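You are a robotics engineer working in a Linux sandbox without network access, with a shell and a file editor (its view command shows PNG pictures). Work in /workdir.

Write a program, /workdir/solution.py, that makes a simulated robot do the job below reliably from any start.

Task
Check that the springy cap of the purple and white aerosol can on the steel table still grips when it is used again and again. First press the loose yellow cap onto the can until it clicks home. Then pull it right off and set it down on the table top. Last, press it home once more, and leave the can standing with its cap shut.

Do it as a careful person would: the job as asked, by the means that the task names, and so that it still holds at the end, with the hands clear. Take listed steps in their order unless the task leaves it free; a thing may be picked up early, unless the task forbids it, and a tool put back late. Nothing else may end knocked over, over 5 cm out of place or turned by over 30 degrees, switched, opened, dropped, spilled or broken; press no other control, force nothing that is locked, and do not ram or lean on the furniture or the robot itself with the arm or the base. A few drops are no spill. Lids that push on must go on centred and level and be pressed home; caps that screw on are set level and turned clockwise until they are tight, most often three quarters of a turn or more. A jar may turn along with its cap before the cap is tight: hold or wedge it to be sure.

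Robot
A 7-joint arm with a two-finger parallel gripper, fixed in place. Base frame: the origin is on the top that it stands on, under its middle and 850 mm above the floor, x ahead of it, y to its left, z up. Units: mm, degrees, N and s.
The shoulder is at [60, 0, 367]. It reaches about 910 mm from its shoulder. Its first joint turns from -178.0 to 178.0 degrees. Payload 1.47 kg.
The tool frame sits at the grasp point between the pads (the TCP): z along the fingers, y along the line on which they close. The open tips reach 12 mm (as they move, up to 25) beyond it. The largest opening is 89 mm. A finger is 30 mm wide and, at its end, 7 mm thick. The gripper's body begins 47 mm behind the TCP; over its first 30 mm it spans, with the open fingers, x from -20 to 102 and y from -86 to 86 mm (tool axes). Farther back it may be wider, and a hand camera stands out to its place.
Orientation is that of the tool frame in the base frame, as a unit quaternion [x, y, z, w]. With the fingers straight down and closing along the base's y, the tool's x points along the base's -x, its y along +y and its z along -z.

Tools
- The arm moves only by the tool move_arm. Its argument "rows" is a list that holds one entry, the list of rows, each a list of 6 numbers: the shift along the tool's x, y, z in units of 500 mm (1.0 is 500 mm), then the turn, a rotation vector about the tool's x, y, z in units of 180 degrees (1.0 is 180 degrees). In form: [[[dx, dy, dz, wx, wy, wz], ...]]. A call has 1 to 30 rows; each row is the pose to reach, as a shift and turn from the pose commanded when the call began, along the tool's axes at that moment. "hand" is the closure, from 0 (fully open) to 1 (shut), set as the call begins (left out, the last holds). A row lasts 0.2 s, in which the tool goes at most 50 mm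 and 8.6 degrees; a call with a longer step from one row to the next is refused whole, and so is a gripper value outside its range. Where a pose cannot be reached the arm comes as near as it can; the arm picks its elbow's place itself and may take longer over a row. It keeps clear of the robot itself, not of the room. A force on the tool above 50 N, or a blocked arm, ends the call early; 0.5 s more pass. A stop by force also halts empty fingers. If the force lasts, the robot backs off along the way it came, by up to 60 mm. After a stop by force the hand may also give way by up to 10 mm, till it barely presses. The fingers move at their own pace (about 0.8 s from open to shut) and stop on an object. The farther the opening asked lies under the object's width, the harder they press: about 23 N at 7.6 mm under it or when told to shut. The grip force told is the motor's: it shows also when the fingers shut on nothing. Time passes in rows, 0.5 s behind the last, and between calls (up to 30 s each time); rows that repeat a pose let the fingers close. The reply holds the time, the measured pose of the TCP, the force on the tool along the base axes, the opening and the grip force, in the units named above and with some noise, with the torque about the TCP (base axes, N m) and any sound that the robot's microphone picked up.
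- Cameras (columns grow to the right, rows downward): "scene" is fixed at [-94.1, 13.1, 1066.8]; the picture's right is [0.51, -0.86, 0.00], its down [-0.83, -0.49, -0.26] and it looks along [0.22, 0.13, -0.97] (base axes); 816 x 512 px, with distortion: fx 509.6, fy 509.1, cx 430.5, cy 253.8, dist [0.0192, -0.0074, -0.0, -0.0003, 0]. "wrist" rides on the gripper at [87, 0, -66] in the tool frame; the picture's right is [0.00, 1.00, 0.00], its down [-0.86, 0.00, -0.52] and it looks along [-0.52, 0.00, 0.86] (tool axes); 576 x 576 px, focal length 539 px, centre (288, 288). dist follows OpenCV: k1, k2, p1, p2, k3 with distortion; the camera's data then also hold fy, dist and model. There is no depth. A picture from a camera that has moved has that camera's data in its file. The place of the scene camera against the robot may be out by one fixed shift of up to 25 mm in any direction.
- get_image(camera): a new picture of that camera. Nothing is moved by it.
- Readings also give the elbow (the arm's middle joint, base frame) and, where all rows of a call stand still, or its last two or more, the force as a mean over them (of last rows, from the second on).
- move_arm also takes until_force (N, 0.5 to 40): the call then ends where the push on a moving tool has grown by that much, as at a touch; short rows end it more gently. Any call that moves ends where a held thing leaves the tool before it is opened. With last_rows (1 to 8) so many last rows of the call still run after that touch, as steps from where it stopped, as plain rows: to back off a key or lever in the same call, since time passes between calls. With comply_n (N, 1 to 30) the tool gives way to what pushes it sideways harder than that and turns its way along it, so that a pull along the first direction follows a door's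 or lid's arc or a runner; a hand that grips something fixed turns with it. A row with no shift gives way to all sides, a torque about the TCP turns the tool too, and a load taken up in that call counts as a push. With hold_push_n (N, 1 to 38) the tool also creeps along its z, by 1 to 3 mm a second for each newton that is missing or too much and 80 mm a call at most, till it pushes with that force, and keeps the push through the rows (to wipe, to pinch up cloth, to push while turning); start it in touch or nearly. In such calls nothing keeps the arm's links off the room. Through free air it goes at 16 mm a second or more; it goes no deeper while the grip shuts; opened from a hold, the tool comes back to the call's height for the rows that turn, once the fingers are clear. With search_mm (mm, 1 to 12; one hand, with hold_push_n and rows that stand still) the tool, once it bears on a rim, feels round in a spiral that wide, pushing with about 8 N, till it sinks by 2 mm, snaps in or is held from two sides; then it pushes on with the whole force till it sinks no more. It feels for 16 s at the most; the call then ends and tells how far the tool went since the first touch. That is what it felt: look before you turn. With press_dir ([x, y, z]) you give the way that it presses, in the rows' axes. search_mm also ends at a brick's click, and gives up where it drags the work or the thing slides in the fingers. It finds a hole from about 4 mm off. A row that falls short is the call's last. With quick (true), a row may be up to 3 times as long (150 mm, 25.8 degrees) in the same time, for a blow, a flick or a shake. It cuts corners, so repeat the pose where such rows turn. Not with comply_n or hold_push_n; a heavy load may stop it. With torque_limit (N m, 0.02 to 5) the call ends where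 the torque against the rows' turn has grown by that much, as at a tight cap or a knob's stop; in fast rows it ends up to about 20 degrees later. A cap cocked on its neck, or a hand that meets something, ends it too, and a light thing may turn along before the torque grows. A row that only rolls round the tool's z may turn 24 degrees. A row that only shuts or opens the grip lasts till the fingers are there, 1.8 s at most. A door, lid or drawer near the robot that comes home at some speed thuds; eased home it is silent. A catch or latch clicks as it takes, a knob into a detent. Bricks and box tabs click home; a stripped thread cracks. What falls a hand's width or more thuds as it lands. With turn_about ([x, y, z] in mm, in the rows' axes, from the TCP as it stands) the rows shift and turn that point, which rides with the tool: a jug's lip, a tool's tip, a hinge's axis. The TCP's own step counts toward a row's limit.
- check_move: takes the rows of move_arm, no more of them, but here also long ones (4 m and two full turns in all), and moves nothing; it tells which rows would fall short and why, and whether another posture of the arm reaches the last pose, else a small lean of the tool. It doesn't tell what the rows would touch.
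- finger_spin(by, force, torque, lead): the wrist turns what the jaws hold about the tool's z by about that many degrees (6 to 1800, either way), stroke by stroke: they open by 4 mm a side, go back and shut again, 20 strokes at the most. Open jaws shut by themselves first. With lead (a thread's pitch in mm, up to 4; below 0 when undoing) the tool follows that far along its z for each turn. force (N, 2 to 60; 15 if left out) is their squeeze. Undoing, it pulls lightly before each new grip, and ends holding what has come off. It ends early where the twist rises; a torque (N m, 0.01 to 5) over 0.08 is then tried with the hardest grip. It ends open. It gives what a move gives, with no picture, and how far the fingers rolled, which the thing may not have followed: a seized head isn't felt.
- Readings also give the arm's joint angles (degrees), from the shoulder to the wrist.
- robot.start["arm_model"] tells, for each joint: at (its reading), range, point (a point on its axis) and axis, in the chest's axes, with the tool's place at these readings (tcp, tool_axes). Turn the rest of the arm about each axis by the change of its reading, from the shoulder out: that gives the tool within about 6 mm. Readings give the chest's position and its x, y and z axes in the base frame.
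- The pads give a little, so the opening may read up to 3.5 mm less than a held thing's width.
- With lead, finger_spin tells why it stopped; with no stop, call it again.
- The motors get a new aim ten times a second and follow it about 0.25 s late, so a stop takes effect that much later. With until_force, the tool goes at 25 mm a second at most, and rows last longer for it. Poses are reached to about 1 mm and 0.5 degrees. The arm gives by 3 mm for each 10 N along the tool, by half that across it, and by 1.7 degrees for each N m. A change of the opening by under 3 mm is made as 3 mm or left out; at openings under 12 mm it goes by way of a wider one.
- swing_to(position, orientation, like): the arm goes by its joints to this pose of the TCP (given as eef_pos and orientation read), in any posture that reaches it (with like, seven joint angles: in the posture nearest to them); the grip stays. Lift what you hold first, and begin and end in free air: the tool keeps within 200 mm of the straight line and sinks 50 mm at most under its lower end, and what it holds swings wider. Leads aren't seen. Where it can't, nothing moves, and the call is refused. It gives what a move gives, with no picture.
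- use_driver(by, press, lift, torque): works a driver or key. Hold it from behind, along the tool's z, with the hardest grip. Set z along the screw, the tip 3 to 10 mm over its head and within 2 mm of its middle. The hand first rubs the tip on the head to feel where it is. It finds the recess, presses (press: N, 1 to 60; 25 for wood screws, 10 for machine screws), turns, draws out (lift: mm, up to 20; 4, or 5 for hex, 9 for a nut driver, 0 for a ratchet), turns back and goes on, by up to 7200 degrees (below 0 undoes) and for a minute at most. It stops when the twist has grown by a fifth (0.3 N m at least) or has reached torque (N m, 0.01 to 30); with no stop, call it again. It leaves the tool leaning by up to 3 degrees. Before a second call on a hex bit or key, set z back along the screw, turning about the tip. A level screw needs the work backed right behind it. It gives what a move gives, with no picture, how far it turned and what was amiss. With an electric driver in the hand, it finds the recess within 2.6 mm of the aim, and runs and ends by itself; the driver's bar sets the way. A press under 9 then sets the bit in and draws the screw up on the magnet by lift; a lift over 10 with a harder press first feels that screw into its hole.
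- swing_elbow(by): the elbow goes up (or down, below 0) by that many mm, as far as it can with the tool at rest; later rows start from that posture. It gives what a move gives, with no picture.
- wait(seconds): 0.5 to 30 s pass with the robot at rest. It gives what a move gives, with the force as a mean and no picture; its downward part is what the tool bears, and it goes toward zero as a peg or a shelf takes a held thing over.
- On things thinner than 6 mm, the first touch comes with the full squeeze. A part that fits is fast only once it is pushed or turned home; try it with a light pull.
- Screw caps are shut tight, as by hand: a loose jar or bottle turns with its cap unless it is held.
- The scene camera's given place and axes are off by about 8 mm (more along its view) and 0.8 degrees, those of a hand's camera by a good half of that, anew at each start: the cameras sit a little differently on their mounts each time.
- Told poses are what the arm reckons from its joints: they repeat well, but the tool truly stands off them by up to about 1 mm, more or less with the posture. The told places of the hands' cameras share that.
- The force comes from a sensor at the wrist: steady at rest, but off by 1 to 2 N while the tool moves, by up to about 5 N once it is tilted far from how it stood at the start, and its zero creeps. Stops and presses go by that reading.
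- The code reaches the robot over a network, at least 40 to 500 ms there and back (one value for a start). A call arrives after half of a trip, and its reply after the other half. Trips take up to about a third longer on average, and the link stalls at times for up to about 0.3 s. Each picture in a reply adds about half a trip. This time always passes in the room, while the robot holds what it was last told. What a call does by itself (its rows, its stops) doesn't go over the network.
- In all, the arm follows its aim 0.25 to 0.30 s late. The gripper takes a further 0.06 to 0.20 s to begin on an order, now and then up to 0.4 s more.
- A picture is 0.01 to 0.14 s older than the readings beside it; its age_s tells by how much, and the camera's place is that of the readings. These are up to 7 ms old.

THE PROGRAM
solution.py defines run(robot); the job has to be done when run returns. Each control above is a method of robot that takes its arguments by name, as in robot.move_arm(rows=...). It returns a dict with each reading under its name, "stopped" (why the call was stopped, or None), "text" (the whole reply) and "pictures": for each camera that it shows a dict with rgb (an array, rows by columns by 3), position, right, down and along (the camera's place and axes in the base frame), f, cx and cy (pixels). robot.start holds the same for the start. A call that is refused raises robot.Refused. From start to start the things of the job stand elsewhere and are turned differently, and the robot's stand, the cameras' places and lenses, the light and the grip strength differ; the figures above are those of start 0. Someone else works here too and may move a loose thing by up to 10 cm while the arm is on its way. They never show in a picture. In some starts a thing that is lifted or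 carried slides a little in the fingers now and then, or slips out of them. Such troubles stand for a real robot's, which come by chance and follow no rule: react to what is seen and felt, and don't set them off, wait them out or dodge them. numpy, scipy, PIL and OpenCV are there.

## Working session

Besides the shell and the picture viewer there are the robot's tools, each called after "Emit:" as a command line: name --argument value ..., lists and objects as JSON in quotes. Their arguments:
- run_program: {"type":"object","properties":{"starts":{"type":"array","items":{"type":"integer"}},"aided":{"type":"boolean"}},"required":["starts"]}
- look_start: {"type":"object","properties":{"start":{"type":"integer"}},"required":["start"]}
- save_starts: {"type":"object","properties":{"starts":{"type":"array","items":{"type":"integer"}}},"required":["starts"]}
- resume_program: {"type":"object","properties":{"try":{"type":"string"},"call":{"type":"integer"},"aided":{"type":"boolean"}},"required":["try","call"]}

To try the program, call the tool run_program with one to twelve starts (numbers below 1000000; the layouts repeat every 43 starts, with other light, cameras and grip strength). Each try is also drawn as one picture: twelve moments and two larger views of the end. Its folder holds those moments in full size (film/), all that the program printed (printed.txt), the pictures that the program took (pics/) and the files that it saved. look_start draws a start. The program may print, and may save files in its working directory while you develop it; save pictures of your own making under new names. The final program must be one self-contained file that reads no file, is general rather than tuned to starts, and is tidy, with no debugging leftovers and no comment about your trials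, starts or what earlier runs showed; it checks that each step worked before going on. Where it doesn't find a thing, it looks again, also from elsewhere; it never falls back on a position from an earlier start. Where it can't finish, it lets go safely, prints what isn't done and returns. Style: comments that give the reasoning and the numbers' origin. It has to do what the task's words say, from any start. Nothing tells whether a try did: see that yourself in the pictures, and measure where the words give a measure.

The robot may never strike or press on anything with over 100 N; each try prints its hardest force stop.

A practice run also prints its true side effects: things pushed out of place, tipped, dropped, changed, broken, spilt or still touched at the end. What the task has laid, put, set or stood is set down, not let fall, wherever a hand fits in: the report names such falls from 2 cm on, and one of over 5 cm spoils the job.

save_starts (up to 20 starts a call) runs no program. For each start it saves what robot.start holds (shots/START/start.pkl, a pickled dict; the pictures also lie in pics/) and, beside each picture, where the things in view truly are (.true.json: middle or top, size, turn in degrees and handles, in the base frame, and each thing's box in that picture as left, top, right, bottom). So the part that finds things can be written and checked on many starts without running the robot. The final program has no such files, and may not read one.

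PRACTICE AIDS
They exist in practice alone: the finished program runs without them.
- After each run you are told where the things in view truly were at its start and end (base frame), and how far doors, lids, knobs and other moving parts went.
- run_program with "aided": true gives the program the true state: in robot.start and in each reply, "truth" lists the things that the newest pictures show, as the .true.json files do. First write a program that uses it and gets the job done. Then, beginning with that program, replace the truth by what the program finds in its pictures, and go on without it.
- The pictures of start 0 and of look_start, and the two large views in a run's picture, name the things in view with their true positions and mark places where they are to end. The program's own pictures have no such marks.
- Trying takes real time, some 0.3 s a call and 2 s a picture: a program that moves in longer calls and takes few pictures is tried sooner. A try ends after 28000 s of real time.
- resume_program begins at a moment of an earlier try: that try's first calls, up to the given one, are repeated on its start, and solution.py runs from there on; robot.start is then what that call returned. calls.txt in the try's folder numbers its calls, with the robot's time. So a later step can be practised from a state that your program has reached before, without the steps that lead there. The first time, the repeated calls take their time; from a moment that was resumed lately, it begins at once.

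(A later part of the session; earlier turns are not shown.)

Emit:
run_program --starts '[35,42,18,27]' --aided true

```text
start 35: the program ran to its end; ended at 180 s after 96 calls; force stops 0; side effects: none; picture: runs/045_start35/film.png
truly, at the start (base frame, mm): aerosol can middle [78.0, -189.0, 115.0], turned -157.0 degrees; white hand towel middle [428.0, -205.0, 272.0], its own corners [[492.0, -140.0, 73.0], [367.0, -277.0, 75.0], [366.0, -281.0, 106.0], [500.0, -147.0, 107.0]], 5% lying open; nail brush middle [354.0, -212.0, 15.0], turned -135.0 degrees; lid middle [304.0, -92.0, 30.0], turned -135.0 degrees
truly, at the end (base frame, mm): aerosol can middle [75.0, -188.0, 115.0], turned -156.0 degrees; steel side table top [189.0, -52.0, 0.0], turned -135.0 degrees; lid middle [75.0, -188.0, 230.0], turned -112.0 degrees; white hand towel middle [428.0, -205.0, 272.0], its own corners [[492.0, -140.0, 73.0], [367.0, -277.0, 75.0], [366.0, -281.0, 106.0], [500.0, -147.0, 107.0]], 5% lying open; lever of the door to the golf den middle [-7.0, -496.0, 92.0], turned to -0.0 degrees (shut 0.0, open 40.0); nail brush middle [354.0, -212.0, 15.0], turned -135.0 degrees
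truly, parts that move: lever of the door to the golf den turns from 0 (shut) to 40 (open) degrees: -0 at the start, -0 to -0 on the way, -0 at the end; paper roll of the paper towel holder turns from 0 (shut) to 360 (open) degrees: 0 at the start, 0 to 0 on the way, 0 at the end
-0. ] sup [0.1 0.9 0.8 0.7 1.  0.8 0.5 0.9]
     diff [-0.2  1.1 58.3]
78 t150 press_cap/line_up [  74.9 -153.9  245.6] F [0.2 0.1 0.2] w 64.4   
79 press_cap/line_up/look PIC wrist [('aer', [75.0, -163.0, 115.0], 0), ('lid', [75.0, -162.0, 248.0], 5)]
     held [  71.4 -160.1  212.8] [ 0.6 -4.6] sup [1.  0.9 0.  1. ]
     can [  70.9 -163.5   -4. ] [0.2 0.2] sup [0.5 0.7 0.8 0.6 1.  0.8 0.2 0.9]
     diff [-0.3  2.8 16.8]
80 t152 press_cap/line_up [  75.1 -157.4  246.4] F [0.4 0.2 0.3] w 64.4   
81 press_cap/line_up/look PIC wrist [('aer', [75.0, -163.0, 115.0], 0), ('lid', [75.0, -166.0, 248.0], 5)]
     held [  71.3 -163.7  213.8] [ 0.7 -4.6] sup [1.  0.9 0.  1. ]
     can [  70.7 -164.2   -3.6] [0.2 0.3] sup [0.7 0.7 0.8 0.6 1.  0.8 0.2 0.9]
     diff [-0.2 -0.4 17.4]
82 t157 press_cap [  75.2 -157.4  227.2] F [ 0.2  0.6 -0.9] w 64.4  stopped in row 15: the force on the tool changed by as much as w ['heard: snap']
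83 t159 press_cap/release/grip [  75.1 -156.5  228.3] F [0.3 0.2 0.2] w 88.7   
84 t160 press_cap/release [  75.5 -157.1  294.8] F [ 0.3 -0.1  0.6] w 88.7   
85 return_can/grip_can/shut_can/look PIC wrist [('aer', [75.0, -162.0, 115.0], 0), ('lid', [75.0, -162.0, 230.0], 0)]
     can [  70.6 -162.8   -3.1] [ 0.1 -0.1] sup [0.  0.7 0.8 0.5 1.  0.9 0.5 0.9]
     seated [  71.1 -161.7  193.7] [ 0.2 -0.5] sup [1.  0.9 1.  0.9]
     diff [-0.   1.3 -3.2]
86 t162 return_can/grip_can [  70.7 -163.5  289.6] F [0.4 0.  0.4] w 88.7   
87 t165 return_can/grip_can [  71.3 -163.   233.3] F [0.2 0.1 0.5] w 88.7   
88 t168 return_can/grip_can/grip [  71.7 -163.   233.5] F [0.8 0.  0.8] w 64.8   
89 t170 return_can/lift [  70.8 -162.7  243.5] F [ 0.3  0.2 -4.5] w 64.8   
90 t170 return_can/carry [  72.4 -169.3  243.3] F [ 0.3  0.3 -4.4] w 64.8   
91 t172 return_can/carry [  73.6 -190.8  243.1] F [ 0.3  0.3 -4.5] w 64.8   
92 t174 return_can/stand_can [  73.4 -190.6  233.1] F [ 0.5  0.1 -4.6] w 64.4  stopped in row 10: the force on the tool changed by as much as w 
93 t177 return_can/release/grip [  73.4 -190.6  233.2] F [ 0.5  0.1 -0.1] w 88.7   
94 t178 return_can/release [  73.5 -189.9  294.9] F [0.5 0.2 0.6] w 88.7   
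95 shut_can/look PIC wrist [('aer', [75.0, -188.0, 115.0], 0), ('lid', [75.0, -188.0, 230.0], 0)]
     can [  69.9 -188.7   -3.2] [ 0.2 -0. ] sup [0.  0.9 0.8 0.7 1.  0.8 0.4 0.9]
     seated [  70.6 -187.5  193.8] [ 0.1 -0.6] sup [0.8 0.9 1.  0.8]
     diff [-0.   1.2 -3.1]
Done
96 t180 rise [  73.  -190.3  340. ] F [0.4 0.1 0.5] w 88.7

start 42: the program ran to its end; ended at 166 s after 97 calls; force stops 0; side effects: none; picture: runs/045_start42/film.png
truly, at the start (base frame, mm): aerosol can middle [143.0, -194.0, 115.0], turned 4.0 degrees; lever of the door to the golf den middle [-78.0, -496.0, 92.0], turned to -0.0 degrees (shut 0.0, open 40.0); white hand towel middle [358.0, -204.0, 272.0], its own corners [[421.0, -139.0, 73.0], [298.0, -277.0, 74.0], [298.0, -281.0, 106.0], [429.0, -146.0, 108.0]], 5% lying open
truly, at the end (base frame, mm): aerosol can middle [141.0, -193.0, 115.0], turned 6.0 degrees; lid middle [141.0, -193.0, 230.0], turned -177.0 degrees; white hand towel middle [358.0, -204.0, 272.0], its own corners [[421.0, -139.0, 73.0], [298.0, -277.0, 74.0], [298.0, -281.0, 106.0], [429.0, -146.0, 108.0]], 5% lying open; nail brush middle [283.0, -212.0, 15.0], turned -135.0 degrees
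truly, parts that move: lever of the door to the golf den turns from 0 (shut) to 40 (open) degrees: -0 at the start, -0 to -0 on the way, -0 at the end
F [ 0.4  0.3 -0.2] w 56.4   
78 press_cap/line_up/look PIC wrist [('aer', [123.0, -164.0, 115.0], 0), ('lid', [124.0, -161.0, 282.0], 0)]
     held [ 125.1 -161.2  255. ] [ 0.2 -0.2] sup [0.8 0.8 0.  0.8]
     can [ 123.4 -161.6    2.6] [ 0.2 -0.4] sup [0.  1.  0.8 0.7 1.  0.9 0.7 0.9]
     diff [ 0.9  1.8 52.4]
79 t137 press_cap/line_up [ 122.8 -162.4  251.4] F [0.  0.5 0. ] w 65.7   
80 press_cap/line_up/look PIC wrist [('aer', [123.0, -164.0, 115.0], 0), ('lid', [123.0, -163.0, 250.0], 0)]
     held [ 123.7 -162.5  222.1] [ 0.3 -0.3] sup [0.9 0.8 0.  0.8]
     can [ 123.6 -162.1    2.6] [ 0.1 -0.2] sup [0.2 1.  0.8 0.8 1.  0.9 0.4 0.9]
     diff [-0.2  0.3 19.6]
81 t142 press_cap [ 123.5 -164.1  231.5] F [0.  0.9 0.7] w 65.7  stopped in row 15: the force on the tool changed by as much as w ['heard: snap']
82 t144 press_cap/release/grip [ 122.7 -162.5  231.5] F [ 0.3  0.4 -0. ] w 88.4   
83 t145 press_cap/release [ 122.8 -163.2  295.8] F [0.4 0.3 0.1] w 88.4   
84 return_can/grip_can/shut_can/look PIC wrist [('aer', [123.0, -164.0, 115.0], 0), ('lid', [123.0, -164.0, 230.0], 0)]
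     can [ 123.2 -161.5    2.7] [ 0.2 -0.4] sup [0.  0.9 0.8 0.7 1.  0.9 0.7 0.9]
     seated [ 123.5 -162.1  200.8] [ 0.4 -0.8] sup [0.9 0.9 1.  1. ]
     diff [-0.3  0.8 -1.8]
85 t146 return_can/grip_can [ 123.4 -162.4  289.1] F [0.3 0.3 0. ] w 88.4   
86 t150 return_can/grip_can [ 124.1 -162.8  233.5] F [-0.1  0.3 -0.2] w 88.4   
87 t152 return_can/grip_can/grip [ 123.9 -163.1  233.7] F [-0.6  0.3  0.1] w 65.7   
88 t154 return_can/lift [ 124.4 -163.2  243.4] F [ 0.2  0.6 -5. ] w 65.7   
89 t155 return_can/carry [ 125.  -169.5  243.8] F [ 0.6  0.3 -4.8] w 65.7   
90 t156 return_can/carry [ 134.3 -180.4  242.8] F [-0.2  0.7 -5. ] w 65.7   
91 t157 return_can/carry [ 143.5 -192.1  244. ] F [-0.1  0.5 -5.2] w 65.7   
92 t160 return_can/stand_can [ 143.1 -193.2  234.1] F [ 0.1  0.  -2.7] w 65.7  stopped in row 10: the force on the tool changed by as much as w 
93 t162 return_can/release/grip [ 143.2 -192.2  233.9] F [ 0.2  0.1 -0.3] w 88.4   
94 t163 return_can/release [ 143.2 -191.8  294.9] F [0.1 0.1 0.1] w 88.4   
95 shut_can/look PIC wrist [('aer', [141.0, -193.0, 115.0], 0), ('lid', [141.0, -193.0, 230.0], 0)]
     can [ 141.3 -190.1    2.7] [ 0.2 -0.4] sup [0.  1.  0.7 0.4 1.  0.7 0.6 0.9]
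     seated None
Not done: the cap does not look shut
96 t165 let_go/grip [ 143.2 -192.   294.6] F [0.1 0.1 0.1] w 88.4   
97 t166 rise [ 142.8 -191.4  340.6] F [-0.1  0.4 -0.1] w 88.4

start 18: the program ran to its end; ended at 227 s after 146 calls; force stops 0; side effects: tile foam can was pushed out of place; picture: runs/045_start18/film.png
truly, at the start (base frame, mm): aerosol can middle [107.0, -221.0, 115.0], turned -34.0 degrees; steel side table top [170.0, -53.0, 0.0], turned -90.0 degrees; lever of the door to the golf den middle [345.0, -505.0, 92.0], turned to -0.0 degrees (shut 0.0, open 40.0)
truly, at the end (base frame, mm): aerosol can middle [104.0, -164.0, 115.0], turned -100.0 degrees; steel side table top [170.0, -53.0, 0.0], turned -90.0 degrees; white hand towel middle [448.0, 7.0, 272.0], its own corners [[447.0, 98.0, 73.0], [456.0, -87.0, 75.0], [458.0, -90.0, 107.0], [457.0, 98.0, 107.0]], 5% lying open
truly, parts that move: lever of the door to the golf den turns from 0 (shut) to 40 (open) degrees: -0 at the start, -0 to -0 on the way, -0 at the end; paper roll of the paper towel holder turns from 0 (shut) to 360 (open) degrees: 0 at the start, 0 to 0 on the way, 0 at the end
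r', [104.0, -164.0, 115.0], 0)]
116 t192 press_cap/find/go_over [100.9 212.  339.7] F [ 0.1  0.1 -0.1] w 88.8 [ 66 -57  19 156   4  79 -93]  
117 press_cap/find/look PIC wrist [('aer', [104.0, -164.0, 115.0], 0)]
     can None
     cap None
118 press_cap/find/look PIC scene [('aer', [104.0, -164.0, 115.0], 0)]
120 t196 press_cap/find/go_over [269.2 -49.1 339.1] F [ 0.   0.2 -0.2] w 88.8 [ 12 -54  -9 156 -18  83 -67]  
121 press_cap/find/look PIC wrist [('aer', [104.0, -164.0, 115.0], 0)]
     can [ 103.4 -164.5   -4.6] [ 0.3 -0.2] sup [0.5 0.2 0.8 1.  0.6 0.6 0.7 1. ]
     cap None
122 press_cap/find/look PIC scene [('aer', [104.0, -164.0, 115.0], 0)]
124 t202 press_cap/find/go_over [253.3  94.8 339.8] F [ 0.2 -0.1 -0.1] w 88.8 [-18 -59  22 154  29  90  54]  
125 press_cap/find/look PIC wrist []
     can None
     cap None
126 press_cap/find/look PIC scene [('aer', [104.0, -164.0, 115.0], 0)]
128 t208 press_cap/find/go_over [ 232.8 -126.6  339.6] F [ 0.2  0.2 -0.1] w 88.8 [  1 -57 -18 155 -25  87 -59]  
129 press_cap/find/look PIC wrist [('aer', [104.0, -164.0, 115.0], 0)]
     can [ 102.6 -164.4   -5.3] [ 0.2 -0.2] sup [0.4 0.5 0.7 1.  0.8 1.  0.6 1. ]
     cap None
130 press_cap/find/look PIC scene [('aer', [104.0, -164.0, 115.0], 0)]
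132 t212 press_cap/find/go_over [200.6 162.2 340.3] F [ 0.2  0.  -0.1] w 88.8 [ -4 -62  27 154  32  94  49]  
133 press_cap/find/look PIC wrist [('aer', [104.0, -164.0, 115.0], 0)]
     can None
     cap None
134 press_cap/find/look PIC scene [('aer', [104.0, -164.0, 115.0], 0)]
136 t216 press_cap/find/go_over [ 169.5 -184.2  338.3] F [ 0.3  0.2 -0.1] w 88.8 [-10 -60 -26 154 -31  92 -51]  
137 press_cap/find/look PIC wrist [('aer', [104.0, -164.0, 115.0], 0)]
     can [ 102.4 -163.    -3.9] [ 0.4 -0.3] sup [0.  0.7 0.5 0.4 1.  0.6 0.6 1. ]
     cap None
138 press_cap/find/look PIC scene [('aer', [104.0, -164.0, 115.0], 0)]
140 t220 press_cap/find/go_over [124.8 204.7 338.2] F [0.2 0.1 0.1] w 88.8 [ 10 -67  32 153  37  99  42]  
141 press_cap/find/look PIC wrist [('aer', [104.0, -164.0, 115.0], 0)]
     can None
     cap None
142 press_cap/find/look PIC scene [('aer', [104.0, -164.0, 115.0], 0)]
144 t225 press_cap/find/go_over [  88.3 -213.   341.1] F [0.3 0.4 0.1] w 88.8 [-21 -66 -31 153 -36  98 -43]  
145 press_cap/find/look PIC wrist [('aer', [104.0, -164.0, 115.0], 0)]
     can None
     cap None
Not done: the cap cannot be found standing on the table
146 t227 let_go/grip [  88.5 -212.8  341.1] F [0.2 0.3 0.1] w 88.8

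start 27: the program ran to its end; ended at 205 s after 167 calls; force stops 2, the hardest at 66 N; side effects: tile foam can/cap is still touched; picture: runs/045_start27/film.png
truly, at the start (base frame, mm): aerosol can middle [393.0, 232.0, 115.0], turned 107.0 degrees; white hand towel middle [275.0, 357.0, 272.0], its own corners [[211.0, 421.0, 73.0], [348.0, 296.0, 75.0], [352.0, 296.0, 106.0], [218.0, 429.0, 107.0]], 5% lying open; paper roll of the paper towel holder middle [236.0, 358.0, 826.0], turned to 0.0 degrees (shut 0.0, open 360.0); lid middle [163.0, 233.0, 30.0], turned -45.0 degrees; nail brush middle [283.0, 283.0, 15.0], turned -45.0 degrees
truly, at the end (base frame, mm): aerosol can middle [393.0, 232.0, 115.0], turned 106.0 degrees; lid middle [80.0, -113.0, 618.0], turned -34.0 degrees
truly, parts that move: paper roll of the paper towel holder turns from 0 (shut) to 360 (open) degrees: 0 at the start, 0 to 0 on the way, 0 at the end; lever of the door to the golf den turns from 0 (shut) to 40 (open) degrees: -0 at the start, -0 to -0 on the way, -0 at the end
et the robot's body; short by 39"]
155 press_cap/find/go_over/reaches CHECK would fall short: row 1, 2, 3, 4, 5, 6, 7, 8, 9, 10 (row 1: the arm would meet the robot's body; short by 270.0 mm and 0.0 degrees
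156 press_cap/find/look PIC scene [('aer', [393.0, 232.0, 115.0], 0), ('lid', [80.0, -113.0, 618.0], 177)]
157 press_cap/find/go_over/reaches CHECK would fall short: row 1, 2, 3, 4, 5, 6, 7, 8, 9 (row 1: the arm would meet the robot's body; short by 270.0 mm and 0.0 degrees; an
158 t202 press_cap/find/go_over/pass_mast [  82.3 -127.   605.5] F [-0.8  0.  -0.5] w 57.1 [-60 -42  -8 100  -3 132  13]  ["out of reach, approached as far as the arm can: row 1 (row 1: the arm would meet the robot's body; short by 39"]
159 press_cap/find/go_over/reaches CHECK would fall short: row 1, 2, 3, 4, 5, 6, 7, 8, 9 (row 1: the arm would meet the robot's body; short by 270.0 mm and 0.0 degrees; an
Not done: the can cannot be found standing on the table
160 t203 let_go/go_over/go_over/pass_mast [  82.3 -127.   605.5] F [-0.9  0.  -0.4] w 57.1 [-60 -42  -8 100  -3 132  13]  ["out of reach, approached as far as the arm can: row 1 (row 1: the arm would meet the robot's body; short by 39"]
161 let_go/go_over/go_over/reaches CHECK would fall short: row 1, 2, 3, 4, 5, 6, 7, 8, 9, 10, 11, 12 (row 1: the arm would meet the robot's body; short by 270.0 mm and 0.0
162 let_go/go_over/go_over/reaches CHECK would fall short: row 1, 2, 3, 4, 5, 6, 7, 8, 9, 10, 11, 12 (row 1: the arm would meet the robot's body; short by 270.0 mm and 0.0
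163 let_go/go_over/go_over/reaches CHECK would fall short: row 1, 2, 3, 4, 5, 6, 7, 8, 9, 10, 11, 12 (row 1: the arm would meet the robot's body; short by 270.0 mm and 0.0
164 t204 let_go/go_over/go_over/pass_mast [  82.3 -127.   605.5] F [-0.8  0.  -0.5] w 56.8 [-60 -42  -8 100  -3 132  13]  ["out of reach, approached as far as the arm can: row 1 (row 1: the arm would meet the robot's body; short by 39"]
165 let_go/go_over/go_over/reaches CHECK would fall short: row 1, 2, 3, 4, 5, 6, 7, 8, 9, 10, 11, 12 (row 1: the arm would meet the robot's body; short by 270.0 mm and 0.0
166 let_go/go_over/go_over/reaches CHECK would fall short: row 1, 2, 3, 4, 5, 6, 7, 8, 9, 10, 11, 12 (row 1: the arm would meet the robot's body; short by 270.0 mm and 0.0
167 let_go/go_over/go_over/reaches CHECK would fall short: row 1, 2, 3, 4, 5, 6, 7, 8, 9, 10, 11, 12 (row 1: the arm would meet the robot's body; short by 270.0 mm and 0.0
Could not let go: the arm cannot get there
```

```bash
cd /workdir; python dev/brief.py 045; cut -c1-230 runs/045_start18/printed.txt | sed -n 1,150p
```

```text
045_start18 t 227 pics 37 1:FIND@ f 5:FIND@ f 31:PRESS+,[,0.4,0.1,19.,] 63:pop@rub[105, -154, 247] strokes 6 88:thud@go_over[232, -48, 340] 88:LOST@press_cap/go_over/go_over 88:STOP@press_cap/go_over/go_over 90:thud, thud@go_over[105, -162, 339] 93:FIND@press_cap 99:FIND@press_cap f 106:FIND@press_cap f 110:FIND@press_cap f 114:FIND@press_cap f 118:FIND@press_cap f 122:FIND@press_cap f 126:FIND@press_cap f 130:FIND@press_cap f 134:FIND@press_cap f 138:FIND@press_cap f 142:FIND@press_cap f Not done: the cap cannot be found standing on the table
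045_start27 t 204 pics 40 1:FIND@ f 17:thud@go_over[264, 143, 340] 17:LOST@press_cap/go_over/go_over 17:STOP@press_cap/go_over/go_over 24:FIND@press_cap f 53:STOP@press_cap/line_up 96:STOP@press_cap/line_up 102:FIND@press_cap 108:SHORT@press_cap/find/go_over/pass_mast 110:FIND@press_cap 111:SHORT@press_cap/find/go_over/pass_mast 113:SHORT@press_cap/find/go_over/pass_mast 115:FIND@press_cap 116:SHORT@press_cap/find/go_over/pass_mast 118:SHORT@press_cap/find/go_over/pass_mast 120:FIND@press_cap 121:SHORT@press_cap/find/go_over/pass_mast 123:SHORT@press_cap/find/go_over/pass_mast 125:FIND@press_cap 126:SHORT@press_cap/find/go_over/pass_mast 128:SHORT@press_cap/find/go_over/pass_mast 130:FIND@press_cap 131:SHORT@press_cap/find/go_over/pass_mast 133:SHORT@press_cap/find/go_over/pass_mast 135:FIND@press_cap 137:SHORT@press_cap/find/go_over/pass_mast 139:FIND@press_cap 140:SHORT@press_cap/find/go_over/pass_mast 142:SHORT@press_cap/find/go_over/pass_mast 144:FIND@press_cap 146:SHORT@press_cap/find/go_over/pass_mast 148:FIND@press_cap 150:SHORT@press_cap/find/go_over/pass_mast 152:FIND@press_cap 154:SHORT@press_cap/find/go_over/pass_mast 156:FIND@press_cap 158:SHORT@press_cap/find/go_over/pass_mast Not done: the can cannot be found standing on the table 160:SHORT@let_go/go_over/go_over/pass_mast 164:SHORT@let_go/go_over/go_over/pass_mast Could not let go: the arm cannot get there
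045_start35 t 180 pics 19 1:FIND@ f 29:PRESS+,[,0.1,0.4,18.4] 47:pop@rub[72, -160, 247] strokes 3 82:PRESS+,[-0.2,-0.4,17.4] Done
045_start42 t 166 pics 16 1:FIND@ f 27:PRESS+,[-0.5,0.1,19.4] 50:pop@rub[125, -157, 248] strokes 5 81:PRESS+,[-0.2,0.3,19.6] Not done: the cap does not look shut
1 find/look PIC scene [('aer', [107.0, -221.0, 115.0], 0)]
3 t4 find/go_over [ -39.3 -190.7  340.1] F [0.2 0.  0.2] w 88.8 [-114  -55  -12  156    2   79   86]  
4 find/look PIC wrist [('aer', [107.0, -221.0, 115.0], 0)]
     can [ 106.  -221.9   -2.4] [0.  0.2] sup [1.  0.9 0.8 1.  0.4 1.  0.5 1. ]
     cap None
5 find/look PIC scene [('aer', [107.0, -221.0, 115.0], 0)]
6 t10 find/go_over/pass_mast [  15.5 -123.4  538.5] F [ 0.   0.1 -0.2] w 88.8 [-95 -49  -6 118  -3 123  10]  
7 t11 find/go_over/pass_mast [  17.2 -117.7  694.6] F [0.1 0.2 0. ] w 88.8 [-94 -27  -7  70  -2 148   9]  
8 t14 find/go_over/pass_mast/swing_to [180.9 -32.  694.8] F [ 0.  -0.2  0. ] w 88.8 [-16 -26   0  70   0 148   0]  
9 t16 find/go_over/pass_mast [234.2 -47.9 339.9] F [-0.1  0.  -0.1] w 88.8 [-15 -51   0 153   0  90   0]  
11 t21 find/go_over [229.5 132.3 339.4] F [ 0.1  0.  -0.1] w 88.8 [ 42 -54   7 156  -7  80 -81]  
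12 find/look PIC wrist [('aer', [107.0, -221.0, 115.0], 0), ('lid', [280.0, 0.0, 30.0], 0)]
     can None
     cap [279.   -0.   -4.1] [-0.  0.] sup [0.1 0.8 1.  1. ]
13 t23 press_cap/pick_cap/grip [229.6 132.3 339.5] F [0.1 0.  0. ] w 88.8   
15 t27 press_cap/pick_cap/go_over/go_over [279.9  -0.4 338.9] F [ 0.1 -0.2 -0.1] w 88.8 [ 10 -45  -1 151  -9  83 -44]  
16 t28 press_cap/pick_cap [278.1  -0.4 271. ] F [0.  0.2 0.2] w 88.8   
17 t34 press_cap/pick_cap [279.7   0.9 139.3] F [0.1 0.1 0.3] w 88.8   
18 press_cap/pick_cap/look PIC wrist [('aer', [107.0, -221.0, 115.0], 0), ('lid', [280.0, 0.0, 30.0], 0)]
     can None
     cap [278.8  -0.7  -6. ] [-0.1 -0.1] sup [0.  0.5 1.  0.9]
19 t35 press_cap/pick_cap [279.9  -0.7  99.7] F [ 0.   0.2 -0.1] w 88.8   
20 t38 press_cap/pick_cap [278.2  -0.9  33.3] F [-0.1  0.   0.1] w 88.8   
21 t40 press_cap/pick_cap/grip [278.3  -0.5  33.6] F [-0.1  0.1  0.5] w 56.7   
22 t42 press_cap/pick_cap [278.1  -1.1  79.8] F [ 0.   0.1 -0.4] w 56.7   
23 t44 press_cap/pick_cap/rise [278.4  -0.1 340. ] F [ 0.4  0.7 -0.1] w 56.7   
25 t47 press_cap/go_over/go_over [ 106.2 -222.6  339. ] F [ 0.   0.3 -0.2] w 56.7 [-18 -59 -34 149 -34  96 -27]  
26 press_cap/line_up/look PIC wrist [('aer', [107.0, -221.0, 115.0], 0), ('lid', [107.0, -223.0, 336.0], 1)]
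     held [ 106.7 -222.1  301.5] [0.1 0.3] sup [0.9 0.9 0.  0.9]
27 t48 press_cap/line_up [ 106.6 -221.6  292.4] F [0.1 0.2 0. ] w 56.7   
28 press_cap/line_up/look PIC wrist [('aer', [107.0, -221.0, 115.0], 0), ('lid', [107.0, -222.0, 289.0], 1)]
     held [ 107.2 -221.1  255. ] [-0.3  0.2] sup [0.8 0.9 0.  0.9]
     can [ 105.8 -219.    -4.4] [ 0.1 -0.2] sup [0.  1.  0.6 1.  0.9 0.8 0.5 1. ]
     diff [ 1.  -1.4 59.4]
29 t51 press_cap/line_up [ 106.  -220.1  251.3] F [-0.1  0.2  0.1] w 65.6   
30 press_cap/line_up/look PIC wrist [('aer', [107.0, -221.0, 115.0], 0), ('lid', [108.0, -220.0, 250.0], 1)]
     held [ 106.7 -219.7  214.7] [0.1 0.3] sup [0.9 0.9 0.  0.8]
     can [ 105.8 -219.    -4.3] [ 0.1 -0.2] sup [0.1 1.  0.7 1.  0.9 0.8 0.3 0.9]
     diff [ 0.4  0.1 19. ]
31 t55 press_cap [ 105.8 -221.4  231.5] F [-0.3  0.8  0.9] w 65.6  stopped in row 16: the force on the tool changed by as much as w ['heard: snap']
32 t57 press_cap/release/grip [ 105.8 -221.4  231.5] F [0.  0.1 0.2] w 88.8   
33 t59 press_cap/release [ 105.5 -219.9  295.5] F [0.4 0.1 0. ] w 88.8   
34 pull_cap/grip_can/shut_can/look PIC wrist [('aer', [107.0, -221.0, 115.0], 0), ('lid', [107.0, -221.0, 230.0], 0)]
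     can [ 105.5 -219.1   -4.2] [ 0.1 -0.2] sup [0.  0.9 0.7 0.9 1.  0.7 0.5 1. ]
     seated [ 105.3 -219.9  194.1] [ 0.8 -0.3] sup [0.9 1.  1.  1. ]
     diff [-0.7  0.  -1.7]
35 t60 pull_cap/grip_can [ 105.4 -220.2  289.6] F [0.  0.  0.1] w 88.8   
36 t63 pull_cap/grip_can [ 106.  -220.1  232.9] F [0.1 0.2 0.1] w 88.8   
37 t66 pull_cap/grip_can/grip [ 106.1 -220.6  233.2] F [-0.1 -0.3  0.3] w 65.6   
38 t68 pull_cap/lift [ 106.3 -220.2  242.9] F [ 0.   0.2 -5.1] w 65.6   
39 t68 pull_cap/carry [ 105.9 -220.9  243.4] F [ 0.   0.3 -5.1] w 65.6   
40 t69 pull_cap/carry [ 105.6 -214.7  242.1] F [ 0.1  0.5 -4.8] w 65.6   
41 t70 pull_cap/carry [ 105.7 -209.3  243.2] F [ 0.2  0.1 -5. ] w 65.6   
42 t71 pull_cap/carry [ 105.9 -203.1  242.6] F [ 0.   0.  -4.9] w 65.6   
43 t72 pull_cap/carry [ 104.7 -197.7  242.9] F [ 0.2  0.  -4.9] w 65.6   
44 t72 pull_cap/carry [ 105.2 -191.6  243. ] F [ 0.1  0.  -5. ] w 65.6   
45 t73 pull_cap/carry [ 105.3 -186.4  242.9] F [ 0.1  0.1 -4.9] w 65.6   
46 t74 pull_cap/carry [ 104.2 -181.1  242.7] F [ 0.1  0.1 -5. ] w 65.6   
47 t76 pull_cap/carry [ 103.7 -174.3  243.4] F [ 0.  0. -5.] w 65.6   
48 t76 pull_cap/carry [ 104.1 -168.6  242.6] F [ 0.   0.3 -5. ] w 65.6   
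49 t79 pull_cap/rub/stand_can [ 104.4 -169.   233.3] F [ 0.1  0.2 -5. ] w 65.6  stopped in row 8: the force on the tool changed by as much as wa 
50 t80 pull_cap/rub [ 104.3 -168.6  237.1] F [ 0.   0.1 -4.8] w 65.6   
51 t83 pull_cap/rub [ 104.3 -166.8  247.3] F [ 0.1  0.2 -4.9] w 65.6   
52 t85 pull_cap/rub [ 104.3 -169.6  237.6] F [ 0.1  0.1 -4.7] w 65.6   
53 t88 pull_cap/rub [ 104.8 -164.7  247.6] F [-0.2  0.3 -5.1] w 65.6   
54 t90 pull_cap/rub [ 104.2 -167.3  236.8] F [ 0.   0.2 -5. ] w 65.6   
55 t93 pull_cap/rub [ 104.5 -161.9  247.4] F [ 0.1  0.1 -5.1] w 65.6   
56 t94 pull_cap/rub [ 104.5 -165.9  237.3] F [ 0.   0.2 -4.7] w 65.6   
57 t98 pull_cap/rub [ 104.4 -160.1  247.1] F [-0.1  0.3 -5.1] w 65.6   
58 t99 pull_cap/rub [ 105.  -164.3  237.6] F [-0.1  0.1 -4.5] w 65.6   
59 t103 pull_cap/rub [ 103.4 -157.9  247. ] F [-0.1 -0.1 -5.2] w 65.6   
60 t104 pull_cap/rub [ 104.6 -161.7  237.1] F [-0.1  0.3 -5.1] w 65.6   
61 t108 pull_cap/rub [ 104.  -156.   247.5] F [-0.2 -0.5 -5.3] w 65.6   
62 t109 pull_cap/rub [ 105.  -159.8  237.5] F [-0.1  0.2 -5. ] w 65.6   
63 t112 pull_cap/rub [ 104.6 -154.2  247. ] F [0.1 0.1 0. ] w 65.6   ['heard: pop']
64 t114 pull_cap [ 104.3 -154.   295.3] F [ 0.   0.1 -0.4] w 65.6   
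65 pull_cap/look PIC wrist [('aer', [104.0, -164.0, 115.0], 0), ('lid', [104.0, -155.0, 293.0], 1)]
     can [ 105.3 -161.8   -4. ] [-0.1 -0.2] sup [0.  0.6 0.8 0.5 0.8 0.3 0.6 0.8]
66 t116 set_down_cap/go_over/go_over/rise [ 104.7 -153.8  340.2] F [-0.2  0.  -0.2] w 65.1 [-19 -72 -34 153 -24 104  42]  
68 t119 set_down_cap/go_over/go_over [279.4  -1.2 338.3] F [ 0.   0.4 -0.2] w 65.1 [ 28 -45 -22 148 -13  87  16]  
69 set_down_cap/look PIC wrist [('aer', [104.0, -164.0, 115.0], 0), ('lid', [279.0, -1.0, 335.0], 1)]
     held [277.9  -0.9 299.8] [-0.4  0.2] sup [1.  0.9 0.  0.9]
70 t122 set_down_cap [277.8  -1.7 138.6] F [-0.1  0.2  0. ] w 65.1   
71 t127 set_down_cap [278.9  -0.3  32.8] F [ 0.   0.2 -0.2] w 65.1  stopped in row 24: the force on the tool changed by as much as w 
72 t129 set_down_cap/grip [278.9  -0.3  32.7] F [0.  0.2 0. ] w 88.8   
73 t131 set_down_cap [279.2  -1.  140.6] F [-0.2  0.4  0. ] w 88.8   
74 set_down_cap/look PIC wrist [('aer', [104.0, -164.0, 115.0], 0), ('lid', [279.0, 0.0, 30.0], 0)]
     can None
     cap [276.9   0.9  -5.5] [-0.  -0.2] sup [0.  0.5 1.  1. ]
75 t133 press_cap/pick_cap/grip [279.2  -0.8 140.6] F [-0.   0.2 -0.2] w 88.8   
76 t134 press_cap/pick_cap/go_over/go_over/rise [279.7  -0.4 340. ] F [0.1 0.3 0.2] w 88.8 [ 33 -46 -25 147 -15  88  19]  
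78 t135 press_cap/pick_cap/go_over/go_over [276.9   0.8 339.9] F [ 0.1  0.2 -0.1] w 88.8 [ 33 -47 -25 148 -15  88  19]  
79 t136 press_cap/pick_cap [276.    1.4 269.8] F [ 0.  -0.1  0.5] w 88.8   
80 t142 press_cap/pick_cap [278.1   1.3 140. ] F [0.  0.1 0.1] w 88.8   
81 press_cap/pick_cap/look PIC wrist [('aer', [104.0, -164.0, 115.0], 0), ('lid', [279.0, 0.0, 30.0], 0)]
     can None
     cap [276.8   1.   -5.7] [-0.  -0.2] sup [0.  0.6 1.  1. ]
82 t144 press_cap/pick_cap [277.    0.8  99.6] F [0.2 0.1 0.1] w 88.8   
83 t147 press_cap/pick_cap [276.4   0.6  33.3] F [-0.1  0.2  0.1] w 88.8   
84 t149 press_cap/pick_cap/grip [276.7   1.3  34.5] F [-0.5 -0.   3.6] w 55.9   
85 t150 press_cap/pick_cap [277.    1.   78.7] F [ 0.1  0.1 -0.3] w 55.9   
86 t152 press_cap/pick_cap/rise [276.5   0.5 339.9] F [ 0.4  0.4 -0.4] w 55.9   
88 t154 press_cap/go_over/go_over [231.8 -47.8 340. ] F [0.3 0.4 0.1] w 5.7 [ 23 -59 -27 152 -18  95  27] stopped in row 4: the held thing left the tool; the commanded po ['heard: thud']
90 t156 press_cap/go_over/go_over [ 105.3 -162.1  339.3] F [0.1 0.3 0.2] w 0.0 [-14 -74 -37 152 -27 105  45]  ['heard: thud, thud']
91 press_cap/line_up/look PIC wrist [('aer', [104.0, -164.0, 115.0], 0)]
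     held False
92 t159 press_cap/grip [ 105.5 -162.1  339.2] F [0.1 0.1 0.1] w 88.8   
93 press_cap/find/look PIC scene [('aer', [104.0, -164.0, 115.0], 0)]
94 press_cap/find/go_over/reaches CHECK would fall short: row 10, 11, 12, 13, 14, 15 (row 10: the arm would meet the robot's body; short by 9.0 mm and 75.0 degrees; anoth
95 t163 press_cap/find/go_over/pass_mast [168.8 -61.4 695.3] F [ 0.4  0.2 -0.3] w 88.8 [ 21 -30 -19  70  -5 148  31]  
96 t166 press_cap/find/go_over/pass_mast/swing_to [  81.3 -123.6  695.1] F [0.3 0.2 0. ] w 88.8 [-77 -26  -2  70   0 148   2]  
97 t169 press_cap/find/go_over/pass_mast [  90.4 -175.6  340. ] F [-0.2  0.2  0. ] w 88.8 [-89 -52   7 153   4  90  -6]  
98 press_cap/find/go_over/reaches CHECK would fall short: row 10, 11, 12, 13, 14, 15 (row 10: the arm would meet the robot's body; short by 26.0 mm and 202.0 degrees; ano
99 press_cap/find/look PIC scene [('aer', [104.0, -164.0, 115.0], 0)]
100 t172 press_cap/find/go_over/pass_mast [  81.5 -123.8  694.7] F [-0.1 -0.2 -0.3] w 88.8 [-90 -26   4  71   1 147  -5]  
101 t174 press_cap/find/go_over/pass_mast/swing_to [180.9 -32.4 695.2] F [0.2 0.  0. ] w 88.8 [-15 -26   0  70   0 148   0]  
102 t177 press_cap/find/go_over/pass_mast [233.5 -44.3 339.6] F [-0.2  0.3  0. ] w 88.8 [-15 -51   0 153   1  90   0]  
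104 t182 press_cap/find/go_over [240.7 116.7 339.8] F [ 0.1  0.1 -0.2] w 88.8 [ 39 -54   5 156  -8  80 -79]  
105 press_cap/find/look PIC wrist [('aer', [104.0, -164.0, 115.0], 0)]
     can None
     cap None
106 press_cap/find/look PIC scene [('aer', [104.0, -164.0, 115.0], 0)]
108 t184 press_cap/find/go_over [179.5 177.5 340.1] F [ 0.2  0.  -0.1] w 88.8 [ 52 -56  12 157  -2  79 -87]  
109 press_cap/find/look PIC wrist [('aer', [104.0, -164.0, 115.0], 0)]
     can None
     cap None
110 press_cap/find/look PIC scene [('aer', [104.0, -164.0, 115.0], 0)]
112 t188 press_cap/find/go_over [272.2  37.2 340.6] F [ 0.1  0.4 -0.1] w 88.8 [ 25 -54  -2 156 -13  81 -73]  
113 press_cap/find/look PIC wrist [('aer', [104.0, -164.0, 115.0], 0)]
     can None
     cap None
114 press_cap/find/look PIC scene [('aer', [104.0, -164.0, 115.0], 0)]
116 t192 press_cap/find/go_over [100.9 212.  339.7] F [ 0.1  0.1 -0.1] w 88.8 [ 66 -57  19 156   4  79 -93]  
117 press_cap/find/look PIC wrist [('aer', [104.0, -164.0, 115.0], 0)]
     can None
     cap None
118 press_cap/find/look PIC scene [('aer', [104.0, -164.0, 115.0], 0)]
120 t196 press_cap/find/go_over [269.2 -49.1 339.1] F [ 0.   0.2 -0.2] w 88.8 [ 12 -54  -9 156 -18  83 -67]  
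121 press_cap/find/look PIC wrist [('aer', [104.0, -164.0, 115.0], 0)]
     can [ 103.4 -164.5   -4.6] [ 0.3 -0.2] sup [0.5 0.2 0.8 1.  0.6 0.6 0.7 1. ]
     cap None
122 press_cap/find/look PIC scene [('aer', [104.0, -164.0, 115.0], 0)]
124 t202 press_cap/find/go_over [253.3  94.8 339.8] F [ 0.2 -0.1 -0.1] w 88.8 [-18 -59  22 154  29  90  54]  
125 press_cap/find/look PIC wrist []
     can None
     cap None
126 press_cap/find/look PIC scene [('aer', [104.0, -164.0, 115.0], 0)]
128 t208 press_cap/find/go_over [ 232.8 -126.6  339.6] F [ 0.2  0.2 -0.1] w 88.8 [  1 -57 -18 155 -25  87 -59]  
129 press_cap/find/look PIC wrist [('aer', [104.0, -164.0, 115.0], 0)]
     can [ 102.6 -164.4   -5.3] [ 0.2 -0.2] sup [0.4 0.5 0.7 1.  0.8 1.  0.6 1. ]
```

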